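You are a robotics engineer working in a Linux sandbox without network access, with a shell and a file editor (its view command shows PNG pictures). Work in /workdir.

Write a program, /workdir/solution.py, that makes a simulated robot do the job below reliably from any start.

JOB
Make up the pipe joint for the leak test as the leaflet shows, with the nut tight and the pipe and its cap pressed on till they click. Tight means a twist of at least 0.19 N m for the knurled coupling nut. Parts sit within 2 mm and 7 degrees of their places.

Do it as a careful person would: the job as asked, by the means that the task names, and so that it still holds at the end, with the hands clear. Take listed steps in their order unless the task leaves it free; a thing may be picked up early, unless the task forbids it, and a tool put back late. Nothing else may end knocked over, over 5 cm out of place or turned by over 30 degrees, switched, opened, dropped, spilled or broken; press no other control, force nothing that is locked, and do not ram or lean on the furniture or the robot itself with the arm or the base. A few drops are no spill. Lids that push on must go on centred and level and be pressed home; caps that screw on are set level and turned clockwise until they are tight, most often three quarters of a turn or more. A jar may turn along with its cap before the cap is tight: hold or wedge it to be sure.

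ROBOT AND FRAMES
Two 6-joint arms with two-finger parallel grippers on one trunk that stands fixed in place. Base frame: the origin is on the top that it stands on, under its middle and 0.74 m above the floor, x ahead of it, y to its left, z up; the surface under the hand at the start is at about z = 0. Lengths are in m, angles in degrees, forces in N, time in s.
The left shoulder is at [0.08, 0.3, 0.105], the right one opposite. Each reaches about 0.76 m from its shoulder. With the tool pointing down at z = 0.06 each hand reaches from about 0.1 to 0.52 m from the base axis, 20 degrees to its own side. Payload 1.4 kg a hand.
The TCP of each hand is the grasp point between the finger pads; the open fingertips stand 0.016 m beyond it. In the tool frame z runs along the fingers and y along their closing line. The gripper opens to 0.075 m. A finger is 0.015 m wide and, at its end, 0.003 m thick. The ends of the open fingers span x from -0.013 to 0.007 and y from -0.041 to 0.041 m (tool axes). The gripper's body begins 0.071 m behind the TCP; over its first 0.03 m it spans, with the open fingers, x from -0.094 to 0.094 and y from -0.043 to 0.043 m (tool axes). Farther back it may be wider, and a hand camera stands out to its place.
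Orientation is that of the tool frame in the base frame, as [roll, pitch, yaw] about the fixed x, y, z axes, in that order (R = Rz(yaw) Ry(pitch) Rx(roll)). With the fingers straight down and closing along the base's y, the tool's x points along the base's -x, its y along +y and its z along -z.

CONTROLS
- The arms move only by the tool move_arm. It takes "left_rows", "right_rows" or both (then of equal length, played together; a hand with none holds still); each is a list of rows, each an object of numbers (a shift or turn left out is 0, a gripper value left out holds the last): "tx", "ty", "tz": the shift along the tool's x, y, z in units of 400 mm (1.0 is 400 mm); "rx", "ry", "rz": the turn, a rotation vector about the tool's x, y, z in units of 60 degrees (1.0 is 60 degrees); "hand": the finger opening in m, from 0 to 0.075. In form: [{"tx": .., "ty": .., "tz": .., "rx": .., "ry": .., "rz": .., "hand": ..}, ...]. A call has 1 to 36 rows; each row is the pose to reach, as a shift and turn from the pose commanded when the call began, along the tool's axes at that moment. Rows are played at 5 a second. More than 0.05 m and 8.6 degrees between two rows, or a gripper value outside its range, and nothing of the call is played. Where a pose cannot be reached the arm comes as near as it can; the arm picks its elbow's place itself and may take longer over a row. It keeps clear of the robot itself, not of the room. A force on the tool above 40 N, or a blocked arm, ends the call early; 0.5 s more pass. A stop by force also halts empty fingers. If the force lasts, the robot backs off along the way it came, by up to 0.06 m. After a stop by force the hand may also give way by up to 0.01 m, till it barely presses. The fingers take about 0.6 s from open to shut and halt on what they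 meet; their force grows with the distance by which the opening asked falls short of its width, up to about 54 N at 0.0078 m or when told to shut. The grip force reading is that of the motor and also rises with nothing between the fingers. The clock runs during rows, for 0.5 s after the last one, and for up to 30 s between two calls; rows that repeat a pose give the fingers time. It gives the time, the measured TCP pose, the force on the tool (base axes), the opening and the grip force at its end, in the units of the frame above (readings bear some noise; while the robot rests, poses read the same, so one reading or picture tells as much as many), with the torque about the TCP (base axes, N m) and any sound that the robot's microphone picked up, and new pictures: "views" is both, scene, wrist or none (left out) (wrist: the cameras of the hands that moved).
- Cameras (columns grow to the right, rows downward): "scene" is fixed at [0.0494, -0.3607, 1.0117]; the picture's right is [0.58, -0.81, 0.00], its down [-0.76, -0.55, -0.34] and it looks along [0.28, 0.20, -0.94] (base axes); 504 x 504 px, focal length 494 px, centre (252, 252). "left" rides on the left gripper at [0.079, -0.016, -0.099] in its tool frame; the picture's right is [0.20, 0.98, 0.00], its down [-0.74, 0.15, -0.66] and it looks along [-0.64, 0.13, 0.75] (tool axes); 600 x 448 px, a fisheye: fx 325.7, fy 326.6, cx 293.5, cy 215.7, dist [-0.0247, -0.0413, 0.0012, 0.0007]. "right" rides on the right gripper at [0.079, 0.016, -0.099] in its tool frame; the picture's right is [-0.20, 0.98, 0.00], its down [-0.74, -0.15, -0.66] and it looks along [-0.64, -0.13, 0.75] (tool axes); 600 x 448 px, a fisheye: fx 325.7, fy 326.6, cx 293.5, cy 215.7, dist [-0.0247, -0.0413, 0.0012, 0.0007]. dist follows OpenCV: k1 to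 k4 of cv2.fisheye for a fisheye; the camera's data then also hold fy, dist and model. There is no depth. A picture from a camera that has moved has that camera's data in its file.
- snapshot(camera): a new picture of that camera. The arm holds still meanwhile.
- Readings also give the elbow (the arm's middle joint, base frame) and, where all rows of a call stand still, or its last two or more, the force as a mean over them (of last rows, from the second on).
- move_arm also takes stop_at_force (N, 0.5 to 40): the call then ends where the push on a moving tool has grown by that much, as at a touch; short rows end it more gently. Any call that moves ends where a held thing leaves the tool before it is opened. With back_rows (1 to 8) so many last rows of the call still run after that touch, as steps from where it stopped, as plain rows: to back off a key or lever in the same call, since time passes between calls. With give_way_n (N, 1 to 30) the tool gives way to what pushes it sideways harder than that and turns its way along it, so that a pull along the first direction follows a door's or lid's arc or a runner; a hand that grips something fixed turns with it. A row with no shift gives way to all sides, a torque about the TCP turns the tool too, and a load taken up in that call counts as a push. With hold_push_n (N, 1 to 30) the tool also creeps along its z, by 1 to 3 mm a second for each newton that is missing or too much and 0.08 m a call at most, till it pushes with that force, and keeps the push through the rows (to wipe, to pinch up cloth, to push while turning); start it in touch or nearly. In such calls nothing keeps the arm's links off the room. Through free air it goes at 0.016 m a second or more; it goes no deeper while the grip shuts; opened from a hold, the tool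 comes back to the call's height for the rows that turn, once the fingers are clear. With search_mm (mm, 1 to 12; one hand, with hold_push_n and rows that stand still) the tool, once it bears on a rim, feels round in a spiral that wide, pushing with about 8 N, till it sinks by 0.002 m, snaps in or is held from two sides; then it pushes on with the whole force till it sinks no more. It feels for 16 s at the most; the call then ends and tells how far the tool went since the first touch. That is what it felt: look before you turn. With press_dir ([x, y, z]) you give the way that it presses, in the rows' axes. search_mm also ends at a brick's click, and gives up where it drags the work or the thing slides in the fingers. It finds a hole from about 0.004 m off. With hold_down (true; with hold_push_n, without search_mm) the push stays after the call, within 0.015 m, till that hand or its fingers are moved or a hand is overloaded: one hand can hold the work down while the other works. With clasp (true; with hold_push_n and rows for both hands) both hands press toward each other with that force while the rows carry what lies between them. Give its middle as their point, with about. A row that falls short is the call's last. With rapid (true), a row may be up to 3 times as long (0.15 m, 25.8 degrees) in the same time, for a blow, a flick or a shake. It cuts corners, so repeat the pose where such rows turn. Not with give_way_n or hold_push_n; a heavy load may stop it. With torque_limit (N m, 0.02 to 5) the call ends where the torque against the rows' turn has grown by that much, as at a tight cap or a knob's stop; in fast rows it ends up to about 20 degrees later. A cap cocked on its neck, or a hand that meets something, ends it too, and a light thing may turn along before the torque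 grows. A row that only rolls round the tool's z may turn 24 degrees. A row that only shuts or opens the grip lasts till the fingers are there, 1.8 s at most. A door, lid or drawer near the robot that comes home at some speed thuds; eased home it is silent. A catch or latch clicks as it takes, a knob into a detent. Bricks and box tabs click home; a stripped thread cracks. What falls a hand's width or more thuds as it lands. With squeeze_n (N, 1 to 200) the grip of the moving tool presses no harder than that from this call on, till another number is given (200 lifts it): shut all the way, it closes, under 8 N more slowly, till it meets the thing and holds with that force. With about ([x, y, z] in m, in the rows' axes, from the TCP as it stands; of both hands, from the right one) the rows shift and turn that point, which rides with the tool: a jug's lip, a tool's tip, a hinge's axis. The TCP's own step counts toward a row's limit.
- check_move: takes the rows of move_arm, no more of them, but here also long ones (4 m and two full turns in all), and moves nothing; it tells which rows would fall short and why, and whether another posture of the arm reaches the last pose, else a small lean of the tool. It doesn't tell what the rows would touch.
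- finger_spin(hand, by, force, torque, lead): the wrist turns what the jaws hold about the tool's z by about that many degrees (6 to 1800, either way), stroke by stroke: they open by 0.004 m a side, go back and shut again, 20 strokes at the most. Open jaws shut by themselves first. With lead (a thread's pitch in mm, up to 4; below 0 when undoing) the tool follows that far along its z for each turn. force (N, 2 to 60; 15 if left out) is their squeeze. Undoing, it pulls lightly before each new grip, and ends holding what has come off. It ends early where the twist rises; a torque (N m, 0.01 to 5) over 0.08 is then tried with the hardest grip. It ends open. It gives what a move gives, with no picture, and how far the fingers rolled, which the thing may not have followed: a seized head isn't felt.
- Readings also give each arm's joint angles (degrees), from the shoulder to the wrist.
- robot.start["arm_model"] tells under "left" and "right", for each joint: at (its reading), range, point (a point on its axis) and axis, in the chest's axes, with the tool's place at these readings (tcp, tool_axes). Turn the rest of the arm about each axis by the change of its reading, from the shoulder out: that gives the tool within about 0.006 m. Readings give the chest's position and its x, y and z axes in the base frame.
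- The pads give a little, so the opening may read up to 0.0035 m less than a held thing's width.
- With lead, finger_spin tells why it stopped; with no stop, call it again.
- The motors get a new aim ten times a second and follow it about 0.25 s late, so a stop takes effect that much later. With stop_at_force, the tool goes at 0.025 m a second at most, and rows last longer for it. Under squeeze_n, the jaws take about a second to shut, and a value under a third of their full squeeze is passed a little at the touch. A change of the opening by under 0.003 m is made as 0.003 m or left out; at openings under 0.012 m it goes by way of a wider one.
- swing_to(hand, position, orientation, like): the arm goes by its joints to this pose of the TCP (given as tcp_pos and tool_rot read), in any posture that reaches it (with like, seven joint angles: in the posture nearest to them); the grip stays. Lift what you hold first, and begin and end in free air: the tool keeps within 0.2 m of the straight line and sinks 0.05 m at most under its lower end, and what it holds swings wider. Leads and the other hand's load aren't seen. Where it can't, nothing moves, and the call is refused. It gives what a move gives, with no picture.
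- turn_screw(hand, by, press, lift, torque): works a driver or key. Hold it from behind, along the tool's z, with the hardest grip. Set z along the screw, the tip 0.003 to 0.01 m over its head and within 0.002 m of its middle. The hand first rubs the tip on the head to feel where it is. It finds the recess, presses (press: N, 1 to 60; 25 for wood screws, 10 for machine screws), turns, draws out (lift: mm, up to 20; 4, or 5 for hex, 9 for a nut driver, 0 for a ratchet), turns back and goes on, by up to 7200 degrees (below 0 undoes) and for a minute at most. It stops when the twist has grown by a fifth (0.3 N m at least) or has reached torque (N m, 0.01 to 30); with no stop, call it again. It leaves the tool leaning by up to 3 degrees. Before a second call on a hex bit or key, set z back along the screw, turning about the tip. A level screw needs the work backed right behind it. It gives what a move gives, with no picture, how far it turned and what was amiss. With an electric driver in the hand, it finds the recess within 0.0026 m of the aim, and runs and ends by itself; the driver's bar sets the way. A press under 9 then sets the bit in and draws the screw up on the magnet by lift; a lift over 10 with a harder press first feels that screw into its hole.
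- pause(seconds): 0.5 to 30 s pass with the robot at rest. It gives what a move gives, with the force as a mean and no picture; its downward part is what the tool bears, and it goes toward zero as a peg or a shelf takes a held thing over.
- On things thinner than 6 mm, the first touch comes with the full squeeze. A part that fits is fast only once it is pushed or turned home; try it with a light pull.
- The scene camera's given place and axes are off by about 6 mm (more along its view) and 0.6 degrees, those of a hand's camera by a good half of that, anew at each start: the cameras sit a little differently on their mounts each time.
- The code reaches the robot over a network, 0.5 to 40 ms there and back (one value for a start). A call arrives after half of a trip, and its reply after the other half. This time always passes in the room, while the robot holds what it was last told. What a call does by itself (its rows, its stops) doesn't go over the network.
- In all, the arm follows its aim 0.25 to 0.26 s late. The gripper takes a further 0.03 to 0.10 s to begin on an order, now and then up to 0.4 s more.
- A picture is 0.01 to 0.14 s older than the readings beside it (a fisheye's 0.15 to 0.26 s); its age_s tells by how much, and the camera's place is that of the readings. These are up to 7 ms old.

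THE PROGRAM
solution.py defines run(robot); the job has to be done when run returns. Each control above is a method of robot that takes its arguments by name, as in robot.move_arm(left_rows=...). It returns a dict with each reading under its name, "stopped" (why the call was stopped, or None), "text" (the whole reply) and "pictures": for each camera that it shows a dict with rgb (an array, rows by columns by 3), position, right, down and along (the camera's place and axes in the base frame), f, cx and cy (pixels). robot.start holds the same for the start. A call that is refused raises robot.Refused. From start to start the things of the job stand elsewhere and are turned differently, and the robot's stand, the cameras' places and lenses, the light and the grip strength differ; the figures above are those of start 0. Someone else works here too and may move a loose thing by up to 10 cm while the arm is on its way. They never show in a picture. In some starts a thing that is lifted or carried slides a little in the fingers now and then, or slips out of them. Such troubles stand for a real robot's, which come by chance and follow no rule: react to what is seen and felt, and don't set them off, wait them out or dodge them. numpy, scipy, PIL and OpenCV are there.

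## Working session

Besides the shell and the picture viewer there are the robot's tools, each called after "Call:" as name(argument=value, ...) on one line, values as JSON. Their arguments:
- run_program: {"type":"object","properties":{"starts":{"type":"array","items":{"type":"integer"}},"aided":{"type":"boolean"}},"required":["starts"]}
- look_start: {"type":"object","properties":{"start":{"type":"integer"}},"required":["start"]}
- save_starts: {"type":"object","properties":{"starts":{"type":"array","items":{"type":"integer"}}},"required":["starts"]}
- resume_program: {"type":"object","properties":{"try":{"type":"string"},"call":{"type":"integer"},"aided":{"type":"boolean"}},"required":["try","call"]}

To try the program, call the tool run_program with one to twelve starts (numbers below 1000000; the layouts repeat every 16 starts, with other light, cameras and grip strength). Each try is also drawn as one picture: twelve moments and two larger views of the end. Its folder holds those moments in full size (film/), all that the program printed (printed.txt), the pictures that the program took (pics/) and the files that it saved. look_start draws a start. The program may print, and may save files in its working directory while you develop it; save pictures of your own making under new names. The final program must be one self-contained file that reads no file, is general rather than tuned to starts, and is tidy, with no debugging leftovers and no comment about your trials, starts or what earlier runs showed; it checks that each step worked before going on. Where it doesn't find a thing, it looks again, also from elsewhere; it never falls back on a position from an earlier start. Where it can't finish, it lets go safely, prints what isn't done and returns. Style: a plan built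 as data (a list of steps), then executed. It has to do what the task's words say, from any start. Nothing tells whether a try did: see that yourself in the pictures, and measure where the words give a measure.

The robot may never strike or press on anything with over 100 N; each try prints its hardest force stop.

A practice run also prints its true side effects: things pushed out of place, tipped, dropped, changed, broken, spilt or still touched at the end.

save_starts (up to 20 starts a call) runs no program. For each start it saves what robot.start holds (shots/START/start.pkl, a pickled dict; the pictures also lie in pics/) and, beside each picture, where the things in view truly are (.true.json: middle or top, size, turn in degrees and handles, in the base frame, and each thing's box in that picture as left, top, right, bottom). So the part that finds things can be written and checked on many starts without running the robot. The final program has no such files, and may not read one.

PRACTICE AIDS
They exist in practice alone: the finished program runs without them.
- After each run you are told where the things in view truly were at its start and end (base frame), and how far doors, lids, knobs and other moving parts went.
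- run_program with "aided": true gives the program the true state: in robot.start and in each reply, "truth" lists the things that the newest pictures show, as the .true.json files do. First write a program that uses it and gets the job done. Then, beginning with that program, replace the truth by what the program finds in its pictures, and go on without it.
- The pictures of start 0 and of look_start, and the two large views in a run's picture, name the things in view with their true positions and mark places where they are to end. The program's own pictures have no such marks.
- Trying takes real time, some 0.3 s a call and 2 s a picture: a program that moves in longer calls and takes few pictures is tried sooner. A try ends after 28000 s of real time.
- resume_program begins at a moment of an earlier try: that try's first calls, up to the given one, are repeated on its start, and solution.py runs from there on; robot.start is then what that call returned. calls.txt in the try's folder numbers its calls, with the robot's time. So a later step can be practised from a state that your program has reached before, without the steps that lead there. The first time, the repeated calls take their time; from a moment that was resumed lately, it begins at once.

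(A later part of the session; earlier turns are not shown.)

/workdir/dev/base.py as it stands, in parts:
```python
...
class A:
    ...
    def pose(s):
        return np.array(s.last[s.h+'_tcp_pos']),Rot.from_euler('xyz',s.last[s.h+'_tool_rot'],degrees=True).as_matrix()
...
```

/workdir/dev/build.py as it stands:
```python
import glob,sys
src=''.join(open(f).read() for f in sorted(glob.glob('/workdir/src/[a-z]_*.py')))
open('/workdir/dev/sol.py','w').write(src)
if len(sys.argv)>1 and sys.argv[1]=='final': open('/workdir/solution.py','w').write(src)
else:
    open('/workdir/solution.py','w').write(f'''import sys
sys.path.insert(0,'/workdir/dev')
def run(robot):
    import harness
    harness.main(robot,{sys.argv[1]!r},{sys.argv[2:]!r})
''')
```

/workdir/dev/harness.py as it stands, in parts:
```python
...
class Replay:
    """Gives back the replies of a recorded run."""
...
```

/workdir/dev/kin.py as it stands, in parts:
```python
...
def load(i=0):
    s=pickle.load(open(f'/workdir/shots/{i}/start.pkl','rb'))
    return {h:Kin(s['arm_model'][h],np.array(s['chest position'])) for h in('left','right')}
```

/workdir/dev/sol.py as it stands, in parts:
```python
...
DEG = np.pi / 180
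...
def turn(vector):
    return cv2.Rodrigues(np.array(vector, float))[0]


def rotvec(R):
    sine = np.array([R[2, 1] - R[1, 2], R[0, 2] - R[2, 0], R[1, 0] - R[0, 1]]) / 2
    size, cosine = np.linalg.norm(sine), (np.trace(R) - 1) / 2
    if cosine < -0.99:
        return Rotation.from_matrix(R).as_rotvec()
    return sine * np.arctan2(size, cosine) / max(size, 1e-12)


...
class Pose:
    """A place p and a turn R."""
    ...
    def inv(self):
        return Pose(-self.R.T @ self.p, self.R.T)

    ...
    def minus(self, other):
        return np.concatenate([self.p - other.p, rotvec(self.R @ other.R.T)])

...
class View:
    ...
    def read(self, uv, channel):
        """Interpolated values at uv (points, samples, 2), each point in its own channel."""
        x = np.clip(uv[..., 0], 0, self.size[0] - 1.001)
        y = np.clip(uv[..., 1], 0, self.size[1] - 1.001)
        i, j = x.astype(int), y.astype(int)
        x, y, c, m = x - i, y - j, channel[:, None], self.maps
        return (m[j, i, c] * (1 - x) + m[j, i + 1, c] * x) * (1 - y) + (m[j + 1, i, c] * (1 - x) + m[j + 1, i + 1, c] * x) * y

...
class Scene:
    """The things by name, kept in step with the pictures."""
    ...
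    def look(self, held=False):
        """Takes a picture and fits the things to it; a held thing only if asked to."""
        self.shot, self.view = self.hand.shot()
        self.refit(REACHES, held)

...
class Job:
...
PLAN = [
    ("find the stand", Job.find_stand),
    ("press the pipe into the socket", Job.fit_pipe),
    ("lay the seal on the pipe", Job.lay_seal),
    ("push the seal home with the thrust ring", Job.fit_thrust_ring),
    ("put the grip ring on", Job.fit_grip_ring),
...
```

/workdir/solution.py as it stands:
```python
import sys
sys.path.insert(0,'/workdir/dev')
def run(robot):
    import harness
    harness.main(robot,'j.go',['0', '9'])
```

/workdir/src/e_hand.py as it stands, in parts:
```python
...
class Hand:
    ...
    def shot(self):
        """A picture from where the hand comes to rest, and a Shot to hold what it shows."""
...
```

```bash
cd /workdir/dev; python l2.py 40_13 | sed -n '/===== 2/,$p' | cut -c1-200; python l2.py 40_8 | sed -n '/===== 3/,$p' | cut -c1-200 | head -70
```

```text
===== 2 lay the seal on the pipe
#70 9 z199.8 F-1,-1,-1 o36.7/0 @72 | sta.70/49 pip.96/49
  > find ring board -> True
  > find seal -> True
  > find grip ring -> True
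  > find liner -> True
  > find thrust ring -> False
#73 6 z182.4 F0,-0,-1 o36.7/0 @75 | sta.90/15 sea1.00/84 gri1.00/59
  > find thrust ring -> True
  > choose_grip seal -> (0, 15)
#76 9 z76.5 F-2,-2,-0 o36.7/0 @78 | sea.87/125 gri.96/54 lin.94/59 thr.68/54
#79 11 h48.0 z53.4 F-1,-2,-1 o48.0/0 @81 | sea.84/132 gri1.00/10 lin.91/63 thr.86/19
#82 14 z32.2 F-1,1,0 o48.0/0 @84 | sea.84/150 lin.88/64
#85 9 z32.3 F-0,0,1 o48.0/0 @87 | sea.84/149 lin.88/64
  > straddle seal 0 15 -> True
#88 4 h31.0 z32.3 F0,0,-1 o32.4/10
#89 2 h37.5 z32.3 F0,-0,1 o37.4/0
#90 3 h32.7 z32.3 F1,-1,0 o32.8/3
#91 2 h37.5 z32.3 F0,-0,1 o37.8/0
#92 3 h32.9 z32.3 F-1,0,0 o33.1/0
#93 2 h37.5 z32.3 F-0,0,1 o37.1/0
#94 3 h32.7 z32.3 F0,-1,-1 o33.1/0
#95 2 h37.5 z32.3 F0,0,0 o37.1/0
#96 3 h32.5 z32.3 F0,1,-1 o32.8/5
#97 2 h37.5 z32.3 F0,0,-0 o37.8/0
#98 3 h32.7 z32.3 F-1,-0,-0 o33.1/1
#99 12 z49.1 F0,0,-1 o33.1/1 @101 | sea.06/10 seal loc [ .2 -. 6.7] tilt .1 foot [ 65.3 242.9 36.5 ] T(349 51 z32 t0 y-88)
  > pick seal -> None
#102 16 z187.8 F2,1,1 o32.8/0 @104 | pip.90/116 sea.07/12 seal loc [ 1.5 .1 11.7] tilt .5 foot [ .4 1.0 173.5] T(366 -186 z126 t85 y-160)
TROUBLE the seal slipped out
===== 3 push the seal home with the thrust ring
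  > choose_grip thrust ring -> (0, 15)
#199 16 z75.7 F-1,-2,-1 o46.4/0 @201 | gri1.00/107 lin1.00/68 thr.77/142
#202 11 h47.7 z53.8 F-0,-1,-0 o46.4/0 @204 | gri1.00/112 lin1.00/46 thr.77/151
#205 15 z28.5 F-0,-1,-1 o46.4/0 @207 | gri1.00/119 lin1.00/16 thr.65/134
#208 9 z29.9 F-1,-2,-1 o46.4/0 @210 | gri1.00/119 lin1.00/17 thr.69/148
#211 9 z30.2 F-1,-0,0 o46.4/0 @213 | gri1.00/119 lin1.00/18 thr.69/145
  > straddle thrust ring 0 15 -> False
#214 4 h47.7 z30.2 F-0,-0,1 o46.4/0
#215 4 z53.0 F-1,-1,0 o46.4/0
#216 4 h75.0 z53.8 F-1,-0,0 o74.9/0
#217 11 z188.9 F1,1,1 o74.9/0 @219 | sta.59/35 pip.97/31 sea.91/10
  > find ring board -> True
  > find grip ring -> True
  > find liner -> True
  > find thrust ring -> True
#220 5 z172.1 F-1,-2,-2 o74.9/0 @222 | sta.85/14 gri1.00/65 lin1.00/41 thr.57/53
  > choose_grip thrust ring -> (30, 15)
#223 9 z75.5 F-4,-5,-2 o74.9/0 @225 | gri1.00/122 lin1.00/78 thr.73/130
#226 11 h47.7 z55.4 F-1,1,-0 o48.0/0 @228 | gri1.00/86 lin1.00/87 thr.72/142
#229 15 z28.5 F-1,-1,-1 o48.0/0 @231 | gri1.00/79 lin1.00/95 thr.71/157
#232 9 z28.5 F1,3,2 o48.0/0 @234 | gri1.00/79 lin1.00/95 thr.72/158
#235 9 z28.8 F-1,-1,-1 o48.0/0 @237 | gri1.00/81 lin1.00/95 thr.71/153
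  > straddle thrust ring 30 15 -> False
#238 4 h47.7 z28.8 F-1,-1,-0 o48.0/0
#239 4 z53.8 F0,2,1 o48.0/0
#240 4 h75.0 z55.2 F-1,-3,-1 o74.9/0
#241 11 z190.0 F1,0,1 o74.9/0 @243 | sta.58/34 pip1.00/31 sea.90/9
  > find ring board -> True
  > find grip ring -> True
  > find liner -> True
  > find thrust ring -> True
#244 5 z171.9 F-0,-2,-2 o74.9/0 @246 | sta.79/11 gri1.00/65 lin1.00/42 thr.54/49
  > choose_grip thrust ring -> (-30, 20)
#247 9 z73.4 F-1,-1,-0 o74.9/0 @249 | gri1.00/93 lin.94/66 thr.73/137
#250 11 h47.7 z56.1 F3,3,0 o48.0/0 @252 | gri1.00/96 lin1.00/21 thr.74/147
#253 15 z30.0 F0,0,-0 o48.0/0 @255 | gri.89/89 lin1.00/21 thr.73/158
#256 9 z28.5 F1,2,0 o48.0/0 @258 | gri.88/88 lin1.00/20 thr.73/159
#259 9 z28.8 F-1,-0,0 o48.0/0 @261 | gri.87/87 lin1.00/20 thr.70/149
  > straddle thrust ring -30 20 -> False
#262 4 h47.7 z28.9 F0,-0,-0 o48.0/0
#263 4 z47.7 F0,0,0 o48.0/0
#264 4 h75.0 z49.3 F0,-1,0 o74.9/0
#265 11 z187.2 F-1,0,-1 o74.9/0 @267 | sta.57/36 pip.92/31 sea1.00/29
  > find ring board -> True
  > find grip ring -> True
  > find liner -> True
  > find thrust ring -> False
#268 5 z173.0 F0,-2,0 o74.9/0 @270 | sta.81/13 gri1.00/65 lin1.00/41
  > find thrust ring -> True
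  > choose_grip thrust ring -> (-60, 20)
#271 13 z72.8 F-2,-4,-1 o74.9/0 @273 | sta.47/12 lin.93/63 thr.73/135
#274 11 h47.7 z53.8 F-1,-2,0 o48.0/0 @276 | sta.52/12 lin.90/66 thr.70/138
#277 15 z29.9 F-1,-2,-1 o48.0/0 @279 | sta.43/8 lin.89/68 thr.71/152
#280 9 z28.5 F-1,-1,-1 o48.0/0 @282 | sta.46/9 lin.92/70 thr.71/152
#283 9 z28.9 F-1,-1,-1 o48.0/0 @285 | sta.40/8 lin.92/71 thr.71/152
  > straddle thrust ring -60 20 -> False
#286 4 h47.7 z29.0 F-0,-1,-0 o48.0/0
#287 4 z51.8 F-1,-3,-1 o48.0/0
#288 4 h75.0 z55.0 F-2,-2,-1 o74.9/0
#289 12 z191.1 F-0,0,-0 o74.9/0 @291 | sta.58/36 pip.97/34 sea1.00/35
  > find ring board -> True
  > find grip ring -> True
  > find liner -> True
  > find thrust ring -> True
#292 5 z172.7 F0,0,0 o74.9/0 @294 | sta.80/12 gri1.00/65 lin1.00/41 thr.51/47
  > choose_grip thrust ring -> (60, 20)
#295 14 z75.5 F-1,-1,-0 o74.9/0 @297 | lin1.00/93 thr.44/80
  > straddle thrust ring 60 20 -> False
#298 4 h47.7 z75.6 F-2,-1,-0 o48.0/0
```

```bash
cd /workdir/dev; cat x4.py | head -60; for r in 023 024 025 026 027 028 029 030 031 032 033 034 035 036 037 038; do d=$(ls -d ../runs/${r}_* | head -1); echo $d $(grep -c . $d/log.txt) $(grep -m1 -o "=====.*" $d/log.txt) $(grep -o "hand 0.0[23][0-9]*" $d/log.txt | sort | uniq -c | tr -s ' \n' ' ' | cut -c1-200); done
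```

```text
from harness import *
import harness as H, j
def ts():
    t=H.REC.truth['rubber seal'];say('      SEAL',t['centre'],t['tilt'],t['foot_top_z'],t['size'])
def tips(job,z,tilt=12,dx=0):
    hand,sc=job.hand,job.scene
    base=sc['pipe'].pose
    R=facing(hand.heading_of(base.p),tilt)
    return Pose(base((z-0.04)*UP)-R@np.array([dx,0,0.018]),R)
def push(robot,cp):
    job=j.start(robot,cp);hand,sc=job.hand,job.scene
    hand.move(tips(job,0.172),opening=0.0275,views='wrist');sc.look()
    for z in (0.168,0.166):
        hand.ease(tips(job,z),steady=(0,0,0.018),views='wrist');sc.look();ts();say('tip',(sc['pipe'].pose.inv()@hand.tool)([0,0,0.018])*1e3)
    for z in (0.161,0.157,0.152,0.146,0.135,0.12,0.1):
        hand.ease(tips(job,z),steady=(0,0,0.018),step=0.002,shake=2,free=False,views='wrist');sc.look();ts();say('tip',(sc['pipe'].pose.inv()@hand.tool)([0,0,0.018])*1e3)
        if hand.force[2]>20: break
def ring(robot,cp):
    job=j.start(robot,cp);hand,sc=job.hand,job.scene
    PARTS['thrust ring'].depth=0.014
    job.pick('thrust ring')
    job.travel(job.aim('pipe',0.138));job.look_at_held()
    for k in range(2):
        hand.ease(job.aim('pipe',0.128),steady=sc[job.held].pose.p,views='wrist');job.look_at_held();ts()
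    checkpoint(job,'r')
    for z in (0.122,0.119,0.116,0.112,0.108,0.1,0.09,0.07):
        hand.ease(job.aim('pipe',z),steady=sc[job.held].pose.p,step=0.002,shake=2.5,free=False,views='wrist');job.look_at_held();ts()
        if hand.force[2]>18: break
def ease2(self,goal,sizes,shake,sign,steady=(0,0,0.01),mode='quiet'):
    poses,q=self.path([goal],0.003)
    points,axes,tool=self.chain.frames(q)
    patterns=FRICTION*(1-2*np.indices([2]*6).reshape(6,-1).T);patterns=patterns[patterns[:,0]>0]
    quietest=patterns[np.linalg.norm(patterns@joint_rates(points,axes,tool(steady))[:3].T,axis=1).argmin()]
    twitch=shake*joint_rates(points,axes,tool.p)@quietest
    sizes=[1]*len(poses)+list(sizes);poses+=poses[-1:]*(len(sizes)-len(poses))
    self.play([p.moved(twitch*s*sign*(-1)**(len(sizes)-k)) for k,(p,s) in enumerate(zip(poses,sizes))],views='wrist')
    return quietest/FRICTION
def prec(robot,cp):
    job=j.start(robot,cp);hand,sc=job.hand,job.scene
    rng=np.random.default_rng(0)
    base=tips(job,0.172,15)
    hand.move(base,opening=0.045,views='wrist');sc.look()
    V={'A':([1,.8,.65,.5,.35,.2,0,0],3),'B':([1,.9,.8,.7,.6,.52,.44,.37,.3,.24,.18,.12,0,0],3),'C':([1,.85,.7,.55,.4,.25,0,0],2)}
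    for name,(sizes,shake) in V.items():
        E=[];Er=[]
        for k in range(12):
            goal=base.shifted(rng.normal(0,0.001,3));q0=hand.q
            pat=ease2(hand,goal,sizes,shake,1);cmd=hand.command;pred=hand.tool
            sc.look()
            e=hand.tool.minus(goal)*U;E.append(e);Er.append(hand.read.minus(cmd)*U)
            say('RES',name,pat,'true-goal',e,'read-cmd',Er[-1],'lean',hand.lean)
        say('SUM',name,'mean',np.mean(E,0),'sd',np.std(E,0),'read mean',np.mean(Er,0),'sd',np.std(Er,0))
def seal_on_rim(job):
    sc=job.scene;p=sc['pipe'].pose
    pose=sc['seal'].pose if 'seal' in sc else Pose(p(0.1187*UP))
    t=sc.put('seal',Thing('seal',Pose(np.r_[pose.p[:2],p(0.1187*UP)[2]],pose.R),spread(2,0.4,5)));sc.look()
    say('   seal est',(t.pose(0.003*UP)-sc['pipe'].pose(0.12*UP))*1e3,'axis',t.pose.axis/DEG,'m %.2f'%t.match,'hand',(job.hand.tool([0,0,0.006])-sc['pipe'].pose(0.12*UP))*1e3);ts()
    return t.match>0.4
def cage(job,dx=0,dy=0,dz=0):
    p=job.scene['pipe'].pose;R=facing(job.hand.heading_of(p.p),15)
../runs/023_start2 168 ===== 2 put the seal over the pipe 2 hand 0.0330
../runs/024_start2 38 1 hand 0.0275
../runs/025_start2 45
../runs/026_start2 113
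../runs/027_start2 52 1 hand 0.0370
../runs/028_start2 87
../runs/029_start2 141 ===== 2 lay the seal on the pipe 1 hand 0.0310 2 hand 0.0329 1 hand 0.0375
../runs/030_start2 255 1 hand 0.0310 4 hand 0.0320 4 hand 0.0325 4 hand 0.0328 4 hand 0.0331 4 hand 0.0335 1 hand 0.0380
../runs/031_start2 93 3 hand 0.0312 4 hand 0.0322
../runs/032_start2 221 15 hand 0.0310 2 hand 0.0321 7 hand 0.0323 10 hand 0.0325 13 hand 0.0327 6 hand 0.0329 1 hand 0.0331 39 hand 0.0375
../runs/033_start2 279 ===== 2 lay the seal on the pipe 1 hand 0.0275 2 hand 0.0310 1 hand 0.0324 2 hand 0.0326 4 hand 0.0327 3 hand 0.0328 2 hand 0.0330 8 hand 0.0375
../runs/034_start2 118
../runs/035_start2 66
../runs/036_start2 35 ===== 6 screw the nut tight
../runs/037_start2 147 ===== 6 screw the nut tight 1 hand 0.0384
../runs/038_start2 134 ===== 6 screw the nut tight 1 hand 0.0364 1 hand 0.0384
```

```bash
cd /workdir/dev; cat > r2.py <<'E'
"""replay RUN up to call N printing the straddle misses"""
from harness import *
import harness as H,j
H.LOG=open('/dev/null','w')
run,last=sys.argv[1],int(sys.argv[2])
rep=Replay(run);job=Job(rep)
gp=Job.grasp_pose;look=Scene.look
state={}
def gp2(s,name,swing,tilt):
    state['a']=(name,swing,tilt);return gp(s,name,swing,tilt)
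Job.grasp_pose=gp2
def look2(sc,*a,**k):
    look(sc,*a,**k)
    if rep.i>=int(sys.argv[3]) and 'a' in state and state['a'][0] in sc and not job.held:
        n=state['a'][0];h=job.hand
        print(rep.i,n,sc[n].pose.p*1e3,'miss',gp(job,*state['a']).minus(h.tool)*U,'read-cmd',h.read.minus(h.command)*U,'lag',h.lag*U,'slack',sc.shot.slack*U,'q',h.q/DEG)
    if rep.i>=last: sys.exit()
Scene.look=look2
for t,f in PLAN: f(job)
E
python r2.py 040_start8 240 199; python r2.py 040_start1 180 127
```

```text
201 thrust ring [303.22 116.48  15.78] miss [ -2.33  -0.51 -42.42  -0.54   0.51   0.73] read-cmd [ 1.5   0.83 -4.45  0.05 -0.14 -0.49] lag [-0.24  1.04 -1.16 -0.03  0.34  0.03] slack [-0.15 -0.38  0.62  0.19 -0.15 -0.07] q [59.3 46.2 50.5 66.9 88.3 -4.1]
204 thrust ring [303.41 116.31  15.84] miss [  0.38   0.78 -20.08   0.38  -0.04  -0.14] read-cmd [-0.   -0.44 -6.71 -0.4   0.28 -0.  ] lag [-0.14  0.45 -1.3  -0.18  0.32  0.02] slack [-0.64  0.1   0.21  0.15 -0.04  0.04] q [59.4 46.1 55.6 62.9 88.2 -4.6]
207 thrust ring [303.55 116.23  15.82] miss [ 0.73  0.19  5.29  0.18 -0.13  0.1 ] read-cmd [-0.83  0.13 -6.56 -0.31  0.45 -0.09] lag [-0.42  0.32 -1.38 -0.23  0.37 -0.02] slack [-0.53  0.2   0.14  0.08 -0.04  0.05] q [59.5 46.  61.5 56.9 88.1 -4.4]
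210 thrust ring [303.63 116.35  15.72] miss [0.54 1.18 3.98 0.19 0.06 0.07] read-cmd [-1.1  -0.38 -5.29 -0.42  0.29 -0.08] lag [-0.73  0.04 -1.43 -0.3   0.34 -0.05] slack [-0.12 -0.28 -0.    0.08 -0.04  0.01] q [59.4 45.9 61.4 57.  88.2 -4.5]
213 thrust ring [303.69 116.37  15.69] miss [ 0.77  0.45  3.54 -0.02  0.08  0.03] read-cmd [-1.49 -0.54 -5.14 -0.28  0.28 -0.09] lag [-1.04 -0.19 -1.46 -0.29  0.31 -0.06] slack [-0.26  0.05  0.1   0.08 -0.04  0.05] q [59.5 45.8 61.6 56.7 88.1 -4.5]
222 thrust ring [304.05 115.88  16.06] miss [  57.1   119.86 -139.72   -1.92    1.18    2.21] read-cmd [-1.18 -3.04 -5.14 -0.63  0.42 -0.26] lag [-1.04 -0.19 -1.46 -0.29  0.31 -0.06] slack [ 0.12 -0.36  0.3  -0.01 -0.   -0.11] q [57.2 12.  80.1 70.1 88.  -4.6]
225 thrust ring [303.03 116.82  15.48] miss [ -4.86   4.71 -42.14  -0.71   0.89   0.62] read-cmd [ 2.87 -2.11 -4.32 -0.08 -0.21 -0.33] lag [-1.04 -0.19 -1.46 -0.29  0.31 -0.06] slack [ 1.1  -1.52 -0.07  0.05 -0.17 -0.06] q [ 58.8  45.6  51.5  68.   80.8 -34. ]
228 thrust ring [303.06 117.04  15.45] miss [  0.12  -0.47 -21.8    0.15   0.01  -0.13] read-cmd [-0.15 -0.15 -5.62 -0.45  0.22 -0.04] lag [-0.68 -0.18 -1.47 -0.35  0.27 -0.05] slack [ 0.02 -0.77 -0.15  0.04 -0.07  0.06] q [ 59.4  47.3  53.   66.   80.5 -34. ]
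231 thrust ring [302.98 117.34  15.4 ] miss [-0.51  0.18  5.17 -0.17 -0.03  0.  ] read-cmd [-0.14 -0.02 -6.57 -0.21  0.29 -0.03] lag [-0.47 -0.11 -1.48 -0.3   0.28 -0.04] slack [ 0.14 -0.76 -0.15  0.08 -0.07  0.02] q [ 59.3  47.   59.7  59.4  80.4 -34. ]
234 thrust ring [302.92 117.38  15.44] miss [-0.84 -0.77  5.12 -0.08  0.07 -0.07] read-cmd [ 0.12  0.52 -6.65 -0.22  0.21  0.03] lag [-0.23  0.14 -1.49 -0.26  0.25 -0.02] slack [ 0.15 -0.35 -0.08  0.07 -0.07  0.05] q [ 59.4  47.3  59.2  59.6  80.5 -34. ]
237 thrust ring [302.84 117.48  15.49] miss [ 0.84  1.14  4.97  0.25 -0.04  0.07] read-cmd [-1.4  -0.58 -6.29 -0.49  0.26 -0.02] lag [-0.74 -0.15 -1.49 -0.35  0.25 -0.02] slack [ 0.39 -0.67 -0.18  0.03 -0.04  0.02] q [ 59.5  47.   59.7  59.7  80.6 -33.8]
129 thrust ring [333.94 113.65  15.64] miss [ -2.27   2.52 -46.79  -0.49   0.18   0.65] read-cmd [ 1.41 -2.06  0.26  0.36 -0.1  -0.57] lag [ 0.01 -0.21 -0.67 -0.06  0.14  0.06] slack [ 0.13 -0.31  0.26  0.11 -0.03 -0.01] q [55.5 42.2 54.8 57.4 86.5  3.6]
132 thrust ring [334.2  113.51  15.69] miss [  0.35  -1.07 -26.71  -0.12   0.02  -0.32] read-cmd [ 0.77 -0.01  0.39  0.07  0.03  0.22] lag [ 0.28 -0.13 -0.25 -0.01  0.1   0.12] slack [-0.65  0.27  0.    0.08  0.02  0.13] q [55.9 42.6 58.6 53.6 86.4  3.2]
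135 thrust ring [334.27 113.63  15.57] miss [ 0.18  0.17  0.93 -0.    0.12  0.13] read-cmd [-0.32  0.25 -0.87  0.05 -0.03 -0.01] lag [ 0.04  0.02 -0.58 -0.02  0.07  0.07] slack [-0.03 -0.19 -0.34  0.03  0.01  0.08] q [56.  42.6 64.9 47.3 86.7  3.7]
139 thrust ring [334.39 113.6   15.55] miss [0.68 0.05 1.22 0.17 0.01 0.23] read-cmd [ 0.05 -0.47 -2.21 -0.17  0.09 -0.17] lag [ 0.32 -0.38 -0.95 -0.05  0.06 -0.07] slack [-0.6   0.21  0.    0.01  0.01  0.07] q [56.  42.7 64.7 47.5 86.7  3.7]
142 thrust ring [334.51 113.64  15.5 ] miss [-0.68 -0.77 -2.59 -0.15  0.21 -0.21] read-cmd [ 1.09  0.23  1.57  0.1  -0.16  0.1 ] lag [ 0.63 -0.13  0.02  0.01 -0.03  0.  ] slack [-0.32  0.11  0.09  0.01 -0.02  0.09] q [55.8 42.7 64.1 47.9 86.5  3.2]
152 thrust ring [332.47 109.9   21.2 ] miss [  83.61  109.89 -140.33    1.68   -1.01   -1.34] read-cmd [ 0.12 -0.15  0.33  0.   -0.04 -0.11] lag [ 0.63 -0.13  0.02  0.01 -0.03  0.  ] slack [ 0.3  -0.02  0.18 -0.03  0.02 -0.07] q [56.6 11.6 77.3 68.2 86.3  2.7]
155 thrust ring [332.42 110.01  21.17] miss [  1.93   0.56 -48.93  -0.37   0.33  -0.08] read-cmd [-1.29 -0.61  2.81  0.34 -0.27 -0.03] lag [ 0.63 -0.13  0.02  0.01 -0.03  0.  ] slack [ 0.06 -0.34  0.22  0.03 -0.05  0.02] q [ 54.6  43.   51.5  62.7  76.3 -26.3]
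164 thrust ring [331.6  108.87  22.4 ] miss [  84.39  111.17 -138.69    2.13   -0.85   28.9 ] read-cmd [ 0.98 -3.07 -0.27 -0.1   0.31 -0.26] lag [ 0.63 -0.13  0.02  0.01 -0.03  0.  ] slack [ 0.43 -0.25  0.16 -0.09 -0.03 -0.1 ] q [56.1 11.4 77.6 68.4 86.1  2.5]
167 thrust ring [334.21 113.32  16.68] miss [  2.07   5.71 -54.29  -0.58   0.    -0.14] read-cmd [ 0.14 -0.88  2.57  0.54 -0.05  0.2 ] lag [ 0.63 -0.13  0.02  0.01 -0.03  0.  ] slack [ 0.33 -0.34  0.17  0.03  0.03  0.01] q [56.8 42.6 51.9 62.5 96.4 32.6]
170 thrust ring [334.89 113.47  16.06] miss [  1.23   0.12 -23.69   0.18  -0.02  -0.09] read-cmd [ 0.87 -0.3  -2.58 -0.14 -0.03 -0.01] lag [ 0.76 -0.2  -0.59 -0.05 -0.03 -0.  ] slack [-0.47  0.01 -0.15  0.    0.04  0.04] q [57.1 44.5 55.5 57.7 96.8 33. ]
173 thrust ring [335.04 113.53  15.77] miss [-0.01  0.19 -1.62  0.02 -0.07  0.2 ] read-cmd [ 0.42 -0.18  0.53 -0.07  0.05 -0.15] lag [ 0.66 -0.19 -0.14 -0.06  0.   -0.06] slack [ 0.11 -0.07  0.16  0.01  0.03 -0.02] q [57.1 44.3 60.9 52.3 96.8 33.2]
176 thrust ring [335.15 113.51  15.76] miss [ 1.95  0.42  2.51  0.22 -0.26 -0.09] read-cmd [-0.78 -0.68 -2.62 -0.23  0.24  0.01] lag [ 0.09 -0.43 -0.68 -0.13  0.1  -0.03] slack [-0.33  0.09  0.04 -0.03  0.05  0.01] q [57.2 44.3 61.8 51.6 96.7 33. ]
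179 thrust ring [335.2  113.52  15.72] miss [ 0.07 -0.17 -0.02 -0.27  0.02 -0.03] read-cmd [-0.14 -0.34 -0.58  0.06  0.1  -0.01] lag [-0.01 -0.39 -0.68 -0.05  0.1  -0.02] slack [ 0.01  0.03 -0.01  0.05  0.03 -0.02] q [57.1 44.2 61.6 51.5 96.7 33.1]
```

```bash
cd /workdir/dev; for s in 6 7 9 10 11 12 14 15 18; do echo "== $s"; python l2.py 40_$s | sed -n '/> pick thrust ring/,/> tamp/p' | sed -E 's/ @[0-9]+ \|.*(tilt|TIPS)/ \1/; s/ o3[0-9.]+\/5[0-9]//; s/^#[0-9]+ [0-9]+ z[0-9.]+ //; s/sealT.*thru//; s/ y-?[0-9]+\)/)/; s/T\([0-9]+ -[0-9]+ /(/; s/foot//; s/  > //' | tr '\n' ';' | tr -s ' ' | cut -c1-1300; echo; done
```

```text
== 6
pick thrust ring -> None;F1,1,0 tilt .3 [ 3.5 1.7 178.4] (z178 t0);F0,-1,0 tilt .3 [ -.9 -.6 166.8] (z166 t0);F-1,-0,0 tilt .5 [ -.8 -. 164.0] (z163 t0);F1,0,6 tilt 3.9 [ -1.8 .5 134.6 ] (z133 t4);F1,1,6 tilt .9 [ -1.3 .2 109.7] (z110 t1);F0,-1,5 tilt .7 [-.7 .5 93.5] (z93 t1);F-2,-0,5 tilt .3 [-.5 .2 87. ] (z86 t1);F-0,0,-0 tilt .1 [-.2 .4 87.1] (z86 t1);slide 0.08700000000000001 10 -> 0.08699861229821122;#160 4 h45.7 z99.7 F0,-0,1 o45.8/0;F-0,-0,-1 o45.8/0 TIPS [ -.0 -.3 102.7](z86 t0);#164 4 h27.5 z116.3 F1,-1,1 o27.7/0;F-0,1,9 o27.7/1 TIPS [-1.9 .3 88.4](z75 t2);F-1,-1,10 o27.7/0 TIPS [-.2 .4 88.4 ](z75 t0);F-1,0,14 o27.7/0 TIPS [-1.1 .3 87.6](z75 t0);F-1,-1,-2 o27.7/0 TIPS [ .4 -.4 88.9](z75 t0);slide 0.08695 8 24 -> 0.087687612970282;F-0,-1,-0 o27.7/0;#178 4 h50.0 z103.9 F1,-0,-0 o49.7/0;tamp 0.09894861229821122 0.08695 0.0275 24 -> 0.087687612970282;

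== 7
pick thrust ring -> None;F0,1,-0 tilt .6 [ -.3 .9 179.0] (z178 t1);F1,0,0 tilt .1 [ -.5 -.1 166.7] (z166 t1);F-0,-1,-2 tilt .2 [ -2.1 .1 164.6] (z164 t0);F-1,-0,18 tilt 1.0 [ -1.3 .5 159.3] (z158 t1);F-1,0,-0 tilt .4 [ -.7 -.5 16.7] (z160 t0);F-1,-1,-2 tilt .3 [ -.7 -.2 162.9 ] (z162 t0);F-0,-1,-0 tilt .1 [ -.9 .2 162.4 ] (z161 t0);F0,1,-1 tilt .4 [ -.2 .5 162.6] (z161 t1);F-1,-0,3 tilt 1.1 [ -.0 .6 159.2] (z158 t1);F-0,1,11 tilt .3 [ -.7 .7 148.8 ] (z147 t0);thread 0.159 14 -> None;F-2,0,9 tilt .7 [ -.8 .3 134.1] (z133 t1);F-0,-0,11 tilt .8 [ -.5 .3 122.3] (z121 t1);F0,-0,12 tilt .7 [ -.0 .7 108.4] (z107 t1);F-0,0,11 tilt .3 [ .5 .4 92.8] (z91 t0);F0,-0,12 tilt .4 [ .5 .1 87.4] (z86 t1);F-1,-0,1 tilt .3 [ .0 -.2 87.5] (z86 t1);slide 0.08700000000000001 10 -> 0.08749262718433691;#211 4 h45.7 z101.9 F0,0,1 o45.6/0;F-0,1,-0 o45.6/0 TIPS [ -.5 .2 102.5](z86 t1);#215 4 h27.5 z119.4 F-0,-0,-1 o27.7/0;F-4,-1,13 o27.7/0 TIPS [-1.6 -.5 96.6](z82 t4);F-0,-1,15 o27.7/0 TIPS [-2.5 -.3 9.1](z76 t5);F-2,-0,14 o27.7/0 TIPS [-2.6 -.0 88.5](z74 t5);F0,-0,19 o27.7/0 TIPS [-1.1 -.0 87.5](z75 t0);F1,0,2 o27.7/0 TIPS [ .1 -.7 88.9](z75 t0);slide 0.08695 8 24 -> 0.0875698252873478;F-0,-1,-1 o27.7/0;#232 4 h50.0 z107.5 F1,-0,-0 o49.8/0;tamp 0.09944262718433691 0.08695 0.0275 24 -> 0.0875698252873478;

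== 9
pick thrust ring -> None;F1,1,0 tilt .5 [ 2.0 1.6 18.3] (z179 t0);F-2,1,-0 tilt .1 [ .5 -.2 167.8 ] (z167 t0);F-0,-1,0 tilt .1 [ .6 -.1 167.1] (z166 t0);F-4,-1,-3 tilt .1 [ 1.9 .2 167.2 ] (z167 t0);F0,-0,-0 tilt .2 [ 1.2 -. 166.3] (z166 t0);F0,-1,-0 tilt .2 [ 1.6 -.3 165.3] (z164 t0);F4,1,10 tilt 3.8 [ -1.4 .4 142.8] (z140 t4);F-0,-0,8 tilt .4 [ -1.8 .4 126.1] (z125 t0);F0,0,9 tilt .2 [ -1.5 .3 111.9] (z111 t0);F1,0,9 tilt .3 [-1.6 .7 96.2 ] (z95 t0);F2,1,10 tilt .0 [-2.2 .6 85.6] (z85 t0);F-0,-0,0 tilt .1 [-1.1 -.2 85.7] (z85 t1);slide 0.08700000000000001 10 -> 0.08567804074432844;#176 4 h45.7 z109.8 F0,0,0 o45.6/0;F2,0,0 o45.6/0 TIPS [ 1.7 .3 104.6](z85 t0);F-1,0,-1 o45.6/0 TIPS [ -.4 .4 102.5](z85 t0);#183 4 h27.5 z124.9 F-1,-0,-0 o27.5/0;F-1,-0,10 o27.8/1 TIPS [-3.1 .0 95. ](z80 t9);F0,0,13 o27.8/1 TIPS [-4.0 .4 89.5](z74 t9);F1,0,14 o27.8/1 TIPS [-3.8 .6 88.7](z74 t9);F-1,0,17 o27.8/1 TIPS [-4.0 .3 88.2](z74 t8);F1,0,20 o28.1/2 TIPS [-3.1 .6 87.6](z75 t4);F0,0,3 o27.5/0 TIPS [-2.4 .7 88.8](z75 t3);slide 0.08695 8 24 -> 0.08763008068428542;F-0,-0,-0 o27.5/0;#203 4 h50.0 z113.8 F1,0,-0 o49.7/0;tamp 0.09762804074432845 0.08695 0.0275 24 -> 0.08763008068428542;

== 10
pick thrust ring -> None;F2,1,1 tilt .2 [ 1.5 2.3 178.9] (z178 t0);F0,0,0 tilt .1 [ -.3 -.5 167.1] (z166 t0);F1,0,1 tilt .3 [ .1 -.8 167.1] (z166 t0);F-1,-1,-1 tilt .1 [ .6 -.3 167.1] (z166 t0);F-2,0,-0 tilt .5 [ 1.1 -.1 164.6] (z164 t0);F4,3,7 tilt 4.0 [ -2.0 .1 136.9 ] (z134 t4);F1,0,6 tilt .8 [ -2.1 .2 113.9] (z113 t0);F1,0,6 tilt .1 [-1.6 .1 97.4] (z97 t0);F-1,0,5 tilt .4 [-2.9 .5 86.0] (z86 t0);F-1,0,-0 tilt .1 [-1.4 .1 85.4] (z86 t0);slide 0.08700000000000001 10 -> 0.08602494954873839;#155 4 h45.7 z117.7 F-1,-0,-0 o45.8/0;F-1,-0,-0 o45.8/0 TIPS [ .3 -.9 104.6](z85 t0);F-1,-1,-0 o45.8/0 TIPS [ -.4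 .0 102.3](z85 t0);#162 4 h27.5 z127.0 F-2,0,-0 o27.8/0;F-2,-0,8 o27.8/1 TIPS [-4.3 .7 88.5](z74 t9);F-1,-1,8 o27.8/0 TIPS [-4.5 .5 87.9](z74 t9);F-1,-0,1 o27.8/1 TIPS [-3.3 .8 89.4](z74 t9);slide 0.08695 8 24 -> 0.08793001563026559;F0,-1,-1 o27.8/0;#173 4 h50.0 z114.8 F1,0,-1 o49.9/0;tamp 0.0979749495487384 0.08695 0.0275 24 -> 0.08793001563026559;

== 11
pick thrust ring -> None;F1,1,-0 tilt .3 [ -1.9 3.4 182.1] (z181 t0);F-2,0,-2 tilt .4 [ .5 .5 166.3] (z166 t0);F-2,0,-3 tilt .2 [ .7 -1.0 166.8] (z167 t0);F0,-0,2 tilt .1 [ 1.0 -.7 166.7] (z167 t0);F-0,0,0 tilt .1 [ .6 -.2 166.7] (z167 t0);F1,1,-0 tilt .2 [ 1.4 -.4 165.1] (z165 t0);F0,-0,19 tilt .9 [ 1.1 .0 161.5] (z160 t5);F0,1,1 tilt .9 [ -2.3 -.3 163.7] (z162 t7);F-0,-0,-1 tilt .0 [ -.2 1.5 166.1 ] (z164 t6);F-1,-0,-0 tilt .2 [ .8 -.1 166.5] (z165 t6);F-1,-1,-1 tilt .2 [ .4 -1.5 164.7] (z163 t6);F-1,-0,21 tilt 1.0 [ -2.6 -1.3 158.3] (z160 t1);F-0,-1,1 tilt 1.3 [ -3.0 .0 158.7] (z160 t1);F0,1,1 tilt .3 [ .3 .0 161.5] (z162 t2);F-1,-0,2 tilt .9 [ -.2 -.0 159.6] (z159 t3);F-1,0,13 tilt .4 [ -.5 . 156.0] (z155 t3);F-0,-0,-2 tilt 2.4 [ 1.3 -.5 169.4] (z168 t2);F1,-0,1 tilt .1 [ -.7 -.4 162.0] (z162 t0);F1,0,-0 tilt .1 [ .1 .3 162.8] (z163 t0);F-1,-0,1 tilt .9 [ .1 -.2 157.2 ] (z157 t0);F-1,1,13 tilt .6 [ .2 -.0 155.4 ] (z154 t0);thread 0.159 14 -> None;F-2,-0,14 tilt 1.9 [ .2 -.0 15.4] (z150 t1);F-2,0,15 o32.3/49 tilt .5 [ .1 .2 135.9] (z136 t0);F-0,0,14 tilt .4 [ .3 .0 12.8] (z121 t0);F-1,1,15 tilt .5 [ .4 .0 105.7] (z106 t0);F0,0,16 tilt .1 [ 1.0 -.2 92.1] (z91 t0);F0,-0,15 tilt .7 [ .5 .2 86.8] (z87 t0);F2,0,2 o32.3/49 tilt .3 [ .8 .0 87.6 ] (z87 t1);slide 0.08700000000000001 10

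== 12
pick thrust ring -> None;F1,1,1 tilt .7 [ 3.0 .8 18.8] (z180 t1);F-2,-0,0 tilt .2 [ -.7 -.8 167.9] (z167 t1);F1,1,2 tilt .1 [ -.8 . 164.5] (z164 t0);F0,0,17 tilt 1.0 [ -1.5 .4 159.7] (z158 t0);F-0,1,-0 tilt .4 [ -.2 -.6 16.2] (z158 t1);F-1,-0,1 tilt .3 [ .1 -.4 161.5 ] (z160 t2);F1,0,4 tilt 1.0 [ -.6 -.2 16.0] (z158 t2);F-0,0,12 tilt .7 [ -.5 -.1 152.8] (z151 t1);thread 0.159 14 -> None;F-0,0,13 tilt 1.0 [ -.7 .1 142.1] (z141 t2);F-1,-0,12 tilt .2 [ -.5 -.3 128.4] (z127 t1);F-1,-0,13 tilt .5 [ -.7 -.1 115.6] (z114 t2);F0,0,14 tilt .3 [ -.8 -.3 10.3] (z99 t2);F0,1,13 tilt .6 [-.1 -.7 89.3] (z87 t1);F1,-0,13 tilt .8 [-.9 -.6 88.1] (z87 t2);F-2,1,14 tilt .5 [-.8 -.3 86.2 ] (z85 t1);F0,0,0 tilt .5 [ .1 -.3 86.8] (z85 t1);slide 0.08700000000000001 10 -> 0.08619946760124911;#183 4 h45.7 z103.1 F0,0,0 o45.5/0;F0,0,-0 o45.5/0 TIPS [ -.3 .2 102.7](z85 t1);#187 4 h27.5 z120.0 F-0,0,0 o27.7/0;F-2,0,14 o28.1/2 TIPS [-1.0 .6 97.0](z83 t4);F-2,1,15 o28.1/2 TIPS [-1.3 1.1 93.6](z79 t6);F-2,1,15 o28.1/2 TIPS [-1.6 1.3 89.1](z74 t6);F0,0,16 o28.1/3 TIPS [-2.4 1.3 88.2](z74 t5);F-2,0,18 o28.1/3 TIPS [-1.3 1.5 87.6](z75 t2);F-0,0,1 o27.7/1 TIPS [-.5 .8 89.2](z75 t2);slide 0.08695 8 24 -> 0.08761215849319023;F-0,-0,-1 o27.7/0;#207 4 h50.0 z108.8 F0,1,-0 o49.5/0;tamp 0.09814946760124911 0.08695 0.027

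== 14
pick thrust ring -> None;F-0,-0,0 tilt .3 [ .6 1.0 177.7] (z177 t1);F0,1,1 tilt .2 [ .6 -.2 166.4] (z165 t1);F-0,0,-1 tilt .3 [ .5 .7 166.5] (z166 t1);F0,1,2 tilt .6 [ .4 -.6 164.3] (z164 t0);F-0,0,20 tilt 3.1 [ -1.4 .1 143.1] (z143 t2);F2,1,9 o32.4/49 tilt .5 [ -.7 -.1 124.0] (z124 t2);F-1,1,7 tilt .3 [ -.4 .0 108.6] (z109 t3);F0,-0,9 tilt .5 [ .4 .2 94.1] (z93 t3);F1,-0,9 tilt .5 [ .3 -.0 87.1] (z86 t3);F0,-1,1 o32.4/49 tilt .2 [ .6 -.1 86.9] (z86 t3);slide 0.08700000000000001 10 -> 0.08717811967055468;#174 4 h45.7 z105.3 F1,0,1 o45.4/0;F-2,-0,0 o45.4/0 TIPS [ -.4 .4 103.1](z86 t3);#178 4 h27.5 z121.7 F-0,-1,0 o27.4/0;F-1,-0,11 o27.4/0 TIPS [ .3 .1 93.8](z78 t6);F-0,0,11 o27.4/0 TIPS [-1.8 .3 88.5](z74 t4);F-2,-0,12 o27.4/0 TIPS [-1.4 .4 88.1](z75 t2);F-2,0,15 o27.4/0 TIPS [-.7 .4 87.7](z75 t0);F0,0,1 o27.4/0 TIPS [ .7 .2 89.2](z75 t0);slide 0.08695 8 24 -> 0.087706651436357;F0,-0,-0 o27.4/0;#196 4 h50.0 z108.8 F0,1,-0 o50.4/0;tamp 0.09912811967055468 0.08695 0.0275 24 -> 0.087706651436357;

== 15
pick thrust ring -> None;F1,1,1 tilt .7 [ 1.9 1.6 181.2 ] (z180 t0);F0,-1,-0 tilt .2 [ -.4 -.2 167.0] (z166 t1);F-1,-0,-1 tilt .2 [ -.6 -.7 166.4] (z166 t0);F1,0,1 tilt .3 [ -.7 .8 166.7] (z166 t0);F0,-1,-1 tilt .3 [ -1.1 .9 166.4] (z166 t0);F1,1,2 tilt .4 [ -.2 .5 164.4] (z163 t1);F2,-0,11 tilt 2.4 [ -.9 .4 145.2] (z144 t2);F0,0,8 tilt .4 [ -.7 .5 123.8] (z124 t0);F-1,0,7 tilt .1 [ -.1 .3 106.3] (z106 t1);F-1,-1,8 tilt .3 [ .3 .0 91.5] (z91 t1);F1,1,8 tilt .7 [-.8 .1 84.1] (z85 t1);F0,0,-1 tilt .7 [-.2 -.2 85.4] (z85 t0);slide 0.08700000000000001 10 -> 0.08415924818242664;#186 4 h45.7 z102.2 F-0,-1,0 o45.8/0;F1,1,-0 o45.8/0 TIPS [ .4 .5 101.6](z85 t1);#190 4 h27.5 z117.3 F0,-0,1 o27.8/0;F-0,-0,9 o27.8/0 TIPS [-.8 -.4 89.5](z75 t6);F1,-1,10 o27.8/1 TIPS [-.3 .0 87.9](z75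 t3);F1,0,1 o27.8/0 TIPS [-.4 -.9 88.7](z75 t2);slide 0.08695 8 24 -> 0.08792374602789267;F-1,-1,-1 o27.8/0;#201 4 h50.0 z107.2 F-0,-1,-1 o49.6/0;tamp 0.09610924818242664 0.08695 0.0275 24 -> 0.08792374602789267;

== 18
pick thrust ring -> None;F1,1,1 tilt .8 [ 1.8 -.6 18.3] (z180 t1);F-0,-0,-0 tilt .1 [ -.9 -.3 166.7] (z167 t1);F-0,0,0 tilt .2 [ -1. .6 167.5] (z167 t1);F-1,-1,-2 tilt .3 [ -1.0 -.2 163.9] (z164 t1);F3,2,7 tilt 3.7 [ -1.2 -.0 136.0] (z134 t4);F-1,0,7 tilt .2 [ -.3 -.3 116.7] (z117 t1);F-1,-0,7 tilt .5 [ .0 -.2 103.2] (z104 t0);F-1,-1,7 tilt .3 [ .3 -.3 88.4] (z88 t0);F0,0,8 tilt .4 [ .9 -.2 87.7] (z87 t0);F-1,-0,-1 tilt .3 [ 1.2 -.2 87.6] (z87 t0);slide 0.08700000000000001 10 -> 0.08775230354386761;#161 4 h45.7 z102.8 F1,-0,-0 o45.6/0;F-1,-1,-1 o45.6/0 TIPS [ -.6 -.6 104.7](z87 t0);F1,0,0 o45.6/0 TIPS [ -.2 -.3 104.6](z87 t0);#168 4 h27.5 z120.3 F1,0,1 o27.6/0;F-0,1,9 o27.6/0 TIPS [-1.5 -.2 92.5](z78 t4);F1,-0,11 o27.6/0 TIPS [-2.6 -.1 88.1](z74 t4);F-0,1,10 o27.6/0 TIPS [-2.0 -.3 87.9](z75 t2);F-0,-0,-0 o27.6/0 TIPS [-.1 -.1 88.7](z75 t2);slide 0.08695 8 24 -> 0.08790833382539862;F-3,-1,-1 o27.6/0;#182 4 h50.0 z107.2 F1,1,1 o50.4/0;tamp 0.09970230354386761 0.08695 0.0275 24 -> 0.08790833382539862;
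```

```bash
cd /workdir/dev; cat > x7.py <<'E'
from harness import *
import harness as H
def chunks(robot,run,call,size):
    st,log=pickle.load(open(f'/workdir/runs/{run}/log.pkl','rb'))
    rows=[kw for n,name,kw,r in log if n==int(call)][0]['right_rows'];size=int(size)
    P=[Pose([r[k]*.4 for k in('tx','ty','tz')],turn([r[k]*60*DEG for k in('rx','ry','rz')])) for r in rows]
    base=Pose()
    for i in range(0,len(P),size):
        out=[]
        for p in P[i:i+size]:
            l=base.inv()@p;out.append(dict(zip(("tx","ty","tz","rx","ry","rz"),np.r_[l.p/.4,rotvec(l.R)/(60*DEG)].tolist())))
        base=P[i:i+size][-1]
        r=robot.move_arm(right_rows=out,views='wrist')
        cv2.imwrite('c_%02d.png'%i,np.asarray(r['pictures']['right']['rgb'])[...,::-1])
        print(i+size,r['t'],r['right_tcp_pos'],r['right_ft_force'],r['right_opening'],r['right_gripper_force'],[(t['name'][:4],t['centre'],t['tilt']) for t in r['truth'] if t['name'] in('thrust ring','rubber seal')],r['stopped'])
        if r['stopped']: break
E
cd ..; python dev/build.py x7.chunks 040_start1 214 4
```

```text
(no output)
```

Call:
resume_program(try="040_start1", call=213, aided=true)

```text
start 1: the program ran to its end; ended at 315 s after 9 calls; force stops 0; side effects: cf thrust is still touched; picture: runs/041_start1/film.png
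truly, at the start (base frame, m): fitting stand middle [0.38, -0.2, 0.043], turned -90.0 degrees; rubber seal middle [0.35, 0.04, 0.023], turned -90.0 degrees; thrust ring middle [0.35, 0.12, 0.022], turned -90.0 degrees; grip ring middle [0.44, 0.04, 0.023], turned -90.0 degrees; pipe liner middle [0.407, 0.112, 0.022], turned -146.0 degrees; marked pipe middle [0.424, -0.535, 0.068], turned -95.0 degrees; knurled coupling nut middle [0.342, -0.452, 0.029], turned -95.0 degrees; push-on cap middle [0.345, -0.526, 0.031], turned 75.0 degrees; coupling board middle [0.378, -0.491, 0.014], turned -95.0 degrees; ring board middle [0.395, 0.08, 0.012], turned -90.0 degrees
truly, at the end (base frame, m): fitting stand middle [0.38, -0.2, 0.043], turned -90.0 degrees; rubber seal middle [0.366, -0.2, 0.149], turned -123.0 degrees; thrust ring middle [0.367, -0.2, 0.158], turned -98.0 degrees; grip ring middle [0.44, 0.04, 0.023], turned -90.0 degrees; pipe liner middle [0.407, 0.112, 0.022], turned -146.0 degrees; marked pipe middle [0.367, -0.2, 0.1], turned -41.0 degrees; knurled coupling nut middle [0.342, -0.452, 0.029], turned -95.0 degrees; push-on cap middle [0.345, -0.526, 0.031], turned 75.0 degrees; ring board middle [0.395, 0.08, 0.012], turned -90.0 degrees; pipe joint leaflet middle [0.614, -0.18, 0.133], turned -89.0 degrees; coupling board middle [0.378, -0.491, 0.014], turned -95.0 degrees
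4 303.7 [0.3625, -0.1956, 0.1842] [3.7, -0.7, 8.1] 0.0325 53.8 [('rubb', [0.367, -0.2, 0.156], 1), ('thru', [0.368, -0.2, 0.166], 3)] None
8 305.2 [0.3628, -0.1963, 0.1833] [-0.6, -0.4, 6.4] 0.0325 54.0 [('rubb', [0.367, -0.2, 0.156], 1), ('thru', [0.368, -0.2, 0.165], 3)] None
12 306.5 [0.3625, -0.1963, 0.1829] [-0.2, 1.0, 8.2] 0.0325 53.9 [('rubb', [0.367, -0.2, 0.156], 2), ('thru', [0.368, -0.2, 0.165], 3)] None
16 307.9 [0.3622, -0.1961, 0.1821] [1.1, 1.8, 11.0] 0.0325 53.8 [('rubb', [0.367, -0.2, 0.156], 3), ('thru', [0.368, -0.2, 0.164], 3)] None
20 309.4 [0.3623, -0.1965, 0.1814] [2.1, 1.5, 11.7] 0.0325 53.9 [('rubb', [0.367, -0.2, 0.155], 2), ('thru', [0.368, -0.2, 0.164], 2)] None
24 310.8 [0.3621, -0.1969, 0.1802] [-0.1, 0.6, 11.8] 0.0325 54.0 [('rubb', [0.367, -0.2, 0.155], 2), ('thru', [0.368, -0.2, 0.163], 2)] None
28 312.1 [0.362, -0.1972, 0.1773] [0.4, 1.2, 14.1] 0.0325 53.7 [('rubb', [0.367, -0.2, 0.152], 2), ('thru', [0.367, -0.2, 0.161], 2)] None
32 313.5 [0.3619, -0.1971, 0.175] [1.2, 1.8, 15.8] 0.0325 54.0 [('rubb', [0.366, -0.2, 0.15], 1), ('thru', [0.367, -0.2, 0.158], 1)] None
36 314.8 [0.3614, -0.197, 0.1742] [0.2, -0.4, 13.5] 0.0325 53.8 [('rubb', [0.366, -0.2, 0.149], 1), ('thru', [0.367, -0.2, 0.158], 1)] None
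```

```bash
cd /workdir; python dev/build.py x7.chunks 040_start1 214 18
```

```text
(no output)
```

Call:
resume_program(try="040_start1", call=213, aided=true)

```text
start 1: the program ran to its end; ended at 311 s after 2 calls; force stops 0; side effects: cf thrust is still touched; picture: runs/042_start1/film.png
truly, at the start (base frame, m): fitting stand middle [0.38, -0.2, 0.043], turned -90.0 degrees; rubber seal middle [0.35, 0.04, 0.023], turned -90.0 degrees; thrust ring middle [0.35, 0.12, 0.022], turned -90.0 degrees; grip ring middle [0.44, 0.04, 0.023], turned -90.0 degrees; pipe liner middle [0.407, 0.112, 0.022], turned -146.0 degrees; marked pipe middle [0.424, -0.535, 0.068], turned -95.0 degrees; knurled coupling nut middle [0.342, -0.452, 0.029], turned -95.0 degrees; push-on cap middle [0.345, -0.526, 0.031], turned 75.0 degrees; coupling board middle [0.378, -0.491, 0.014], turned -95.0 degrees; ring board middle [0.395, 0.08, 0.012], turned -90.0 degrees
truly, at the end (base frame, m): fitting stand middle [0.38, -0.2, 0.043], turned -90.0 degrees; rubber seal middle [0.367, -0.2, 0.15], turned -123.0 degrees; thrust ring middle [0.367, -0.2, 0.159], turned -98.0 degrees; grip ring middle [0.44, 0.04, 0.023], turned -90.0 degrees; pipe liner middle [0.407, 0.112, 0.022], turned -146.0 degrees; marked pipe middle [0.367, -0.2, 0.1], turned -42.0 degrees; knurled coupling nut middle [0.342, -0.452, 0.029], turned -95.0 degrees; push-on cap middle [0.345, -0.526, 0.031], turned 75.0 degrees; ring board middle [0.395, 0.08, 0.012], turned -90.0 degrees; pipe joint leaflet middle [0.614, -0.18, 0.133], turned -89.0 degrees; coupling board middle [0.378, -0.491, 0.014], turned -95.0 degrees
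18 306.5 [0.3623, -0.1966, 0.182] [0.1, 1.0, 11.4] 0.0325 54.2 [('rubb', [0.367, -0.2, 0.156], 2), ('thru', [0.367, -0.2, 0.165], 2)] None
36 310.6 [0.3616, -0.1968, 0.1749] [1.8, 1.4, 14.4] 0.0325 54.2 [('rubb', [0.367, -0.2, 0.15], 1), ('thru', [0.367, -0.2, 0.159], 1)] None
```

```bash
cd /workdir; python dev/build.py x7.chunks 040_start1 214 36
```

```text
(no output)
```

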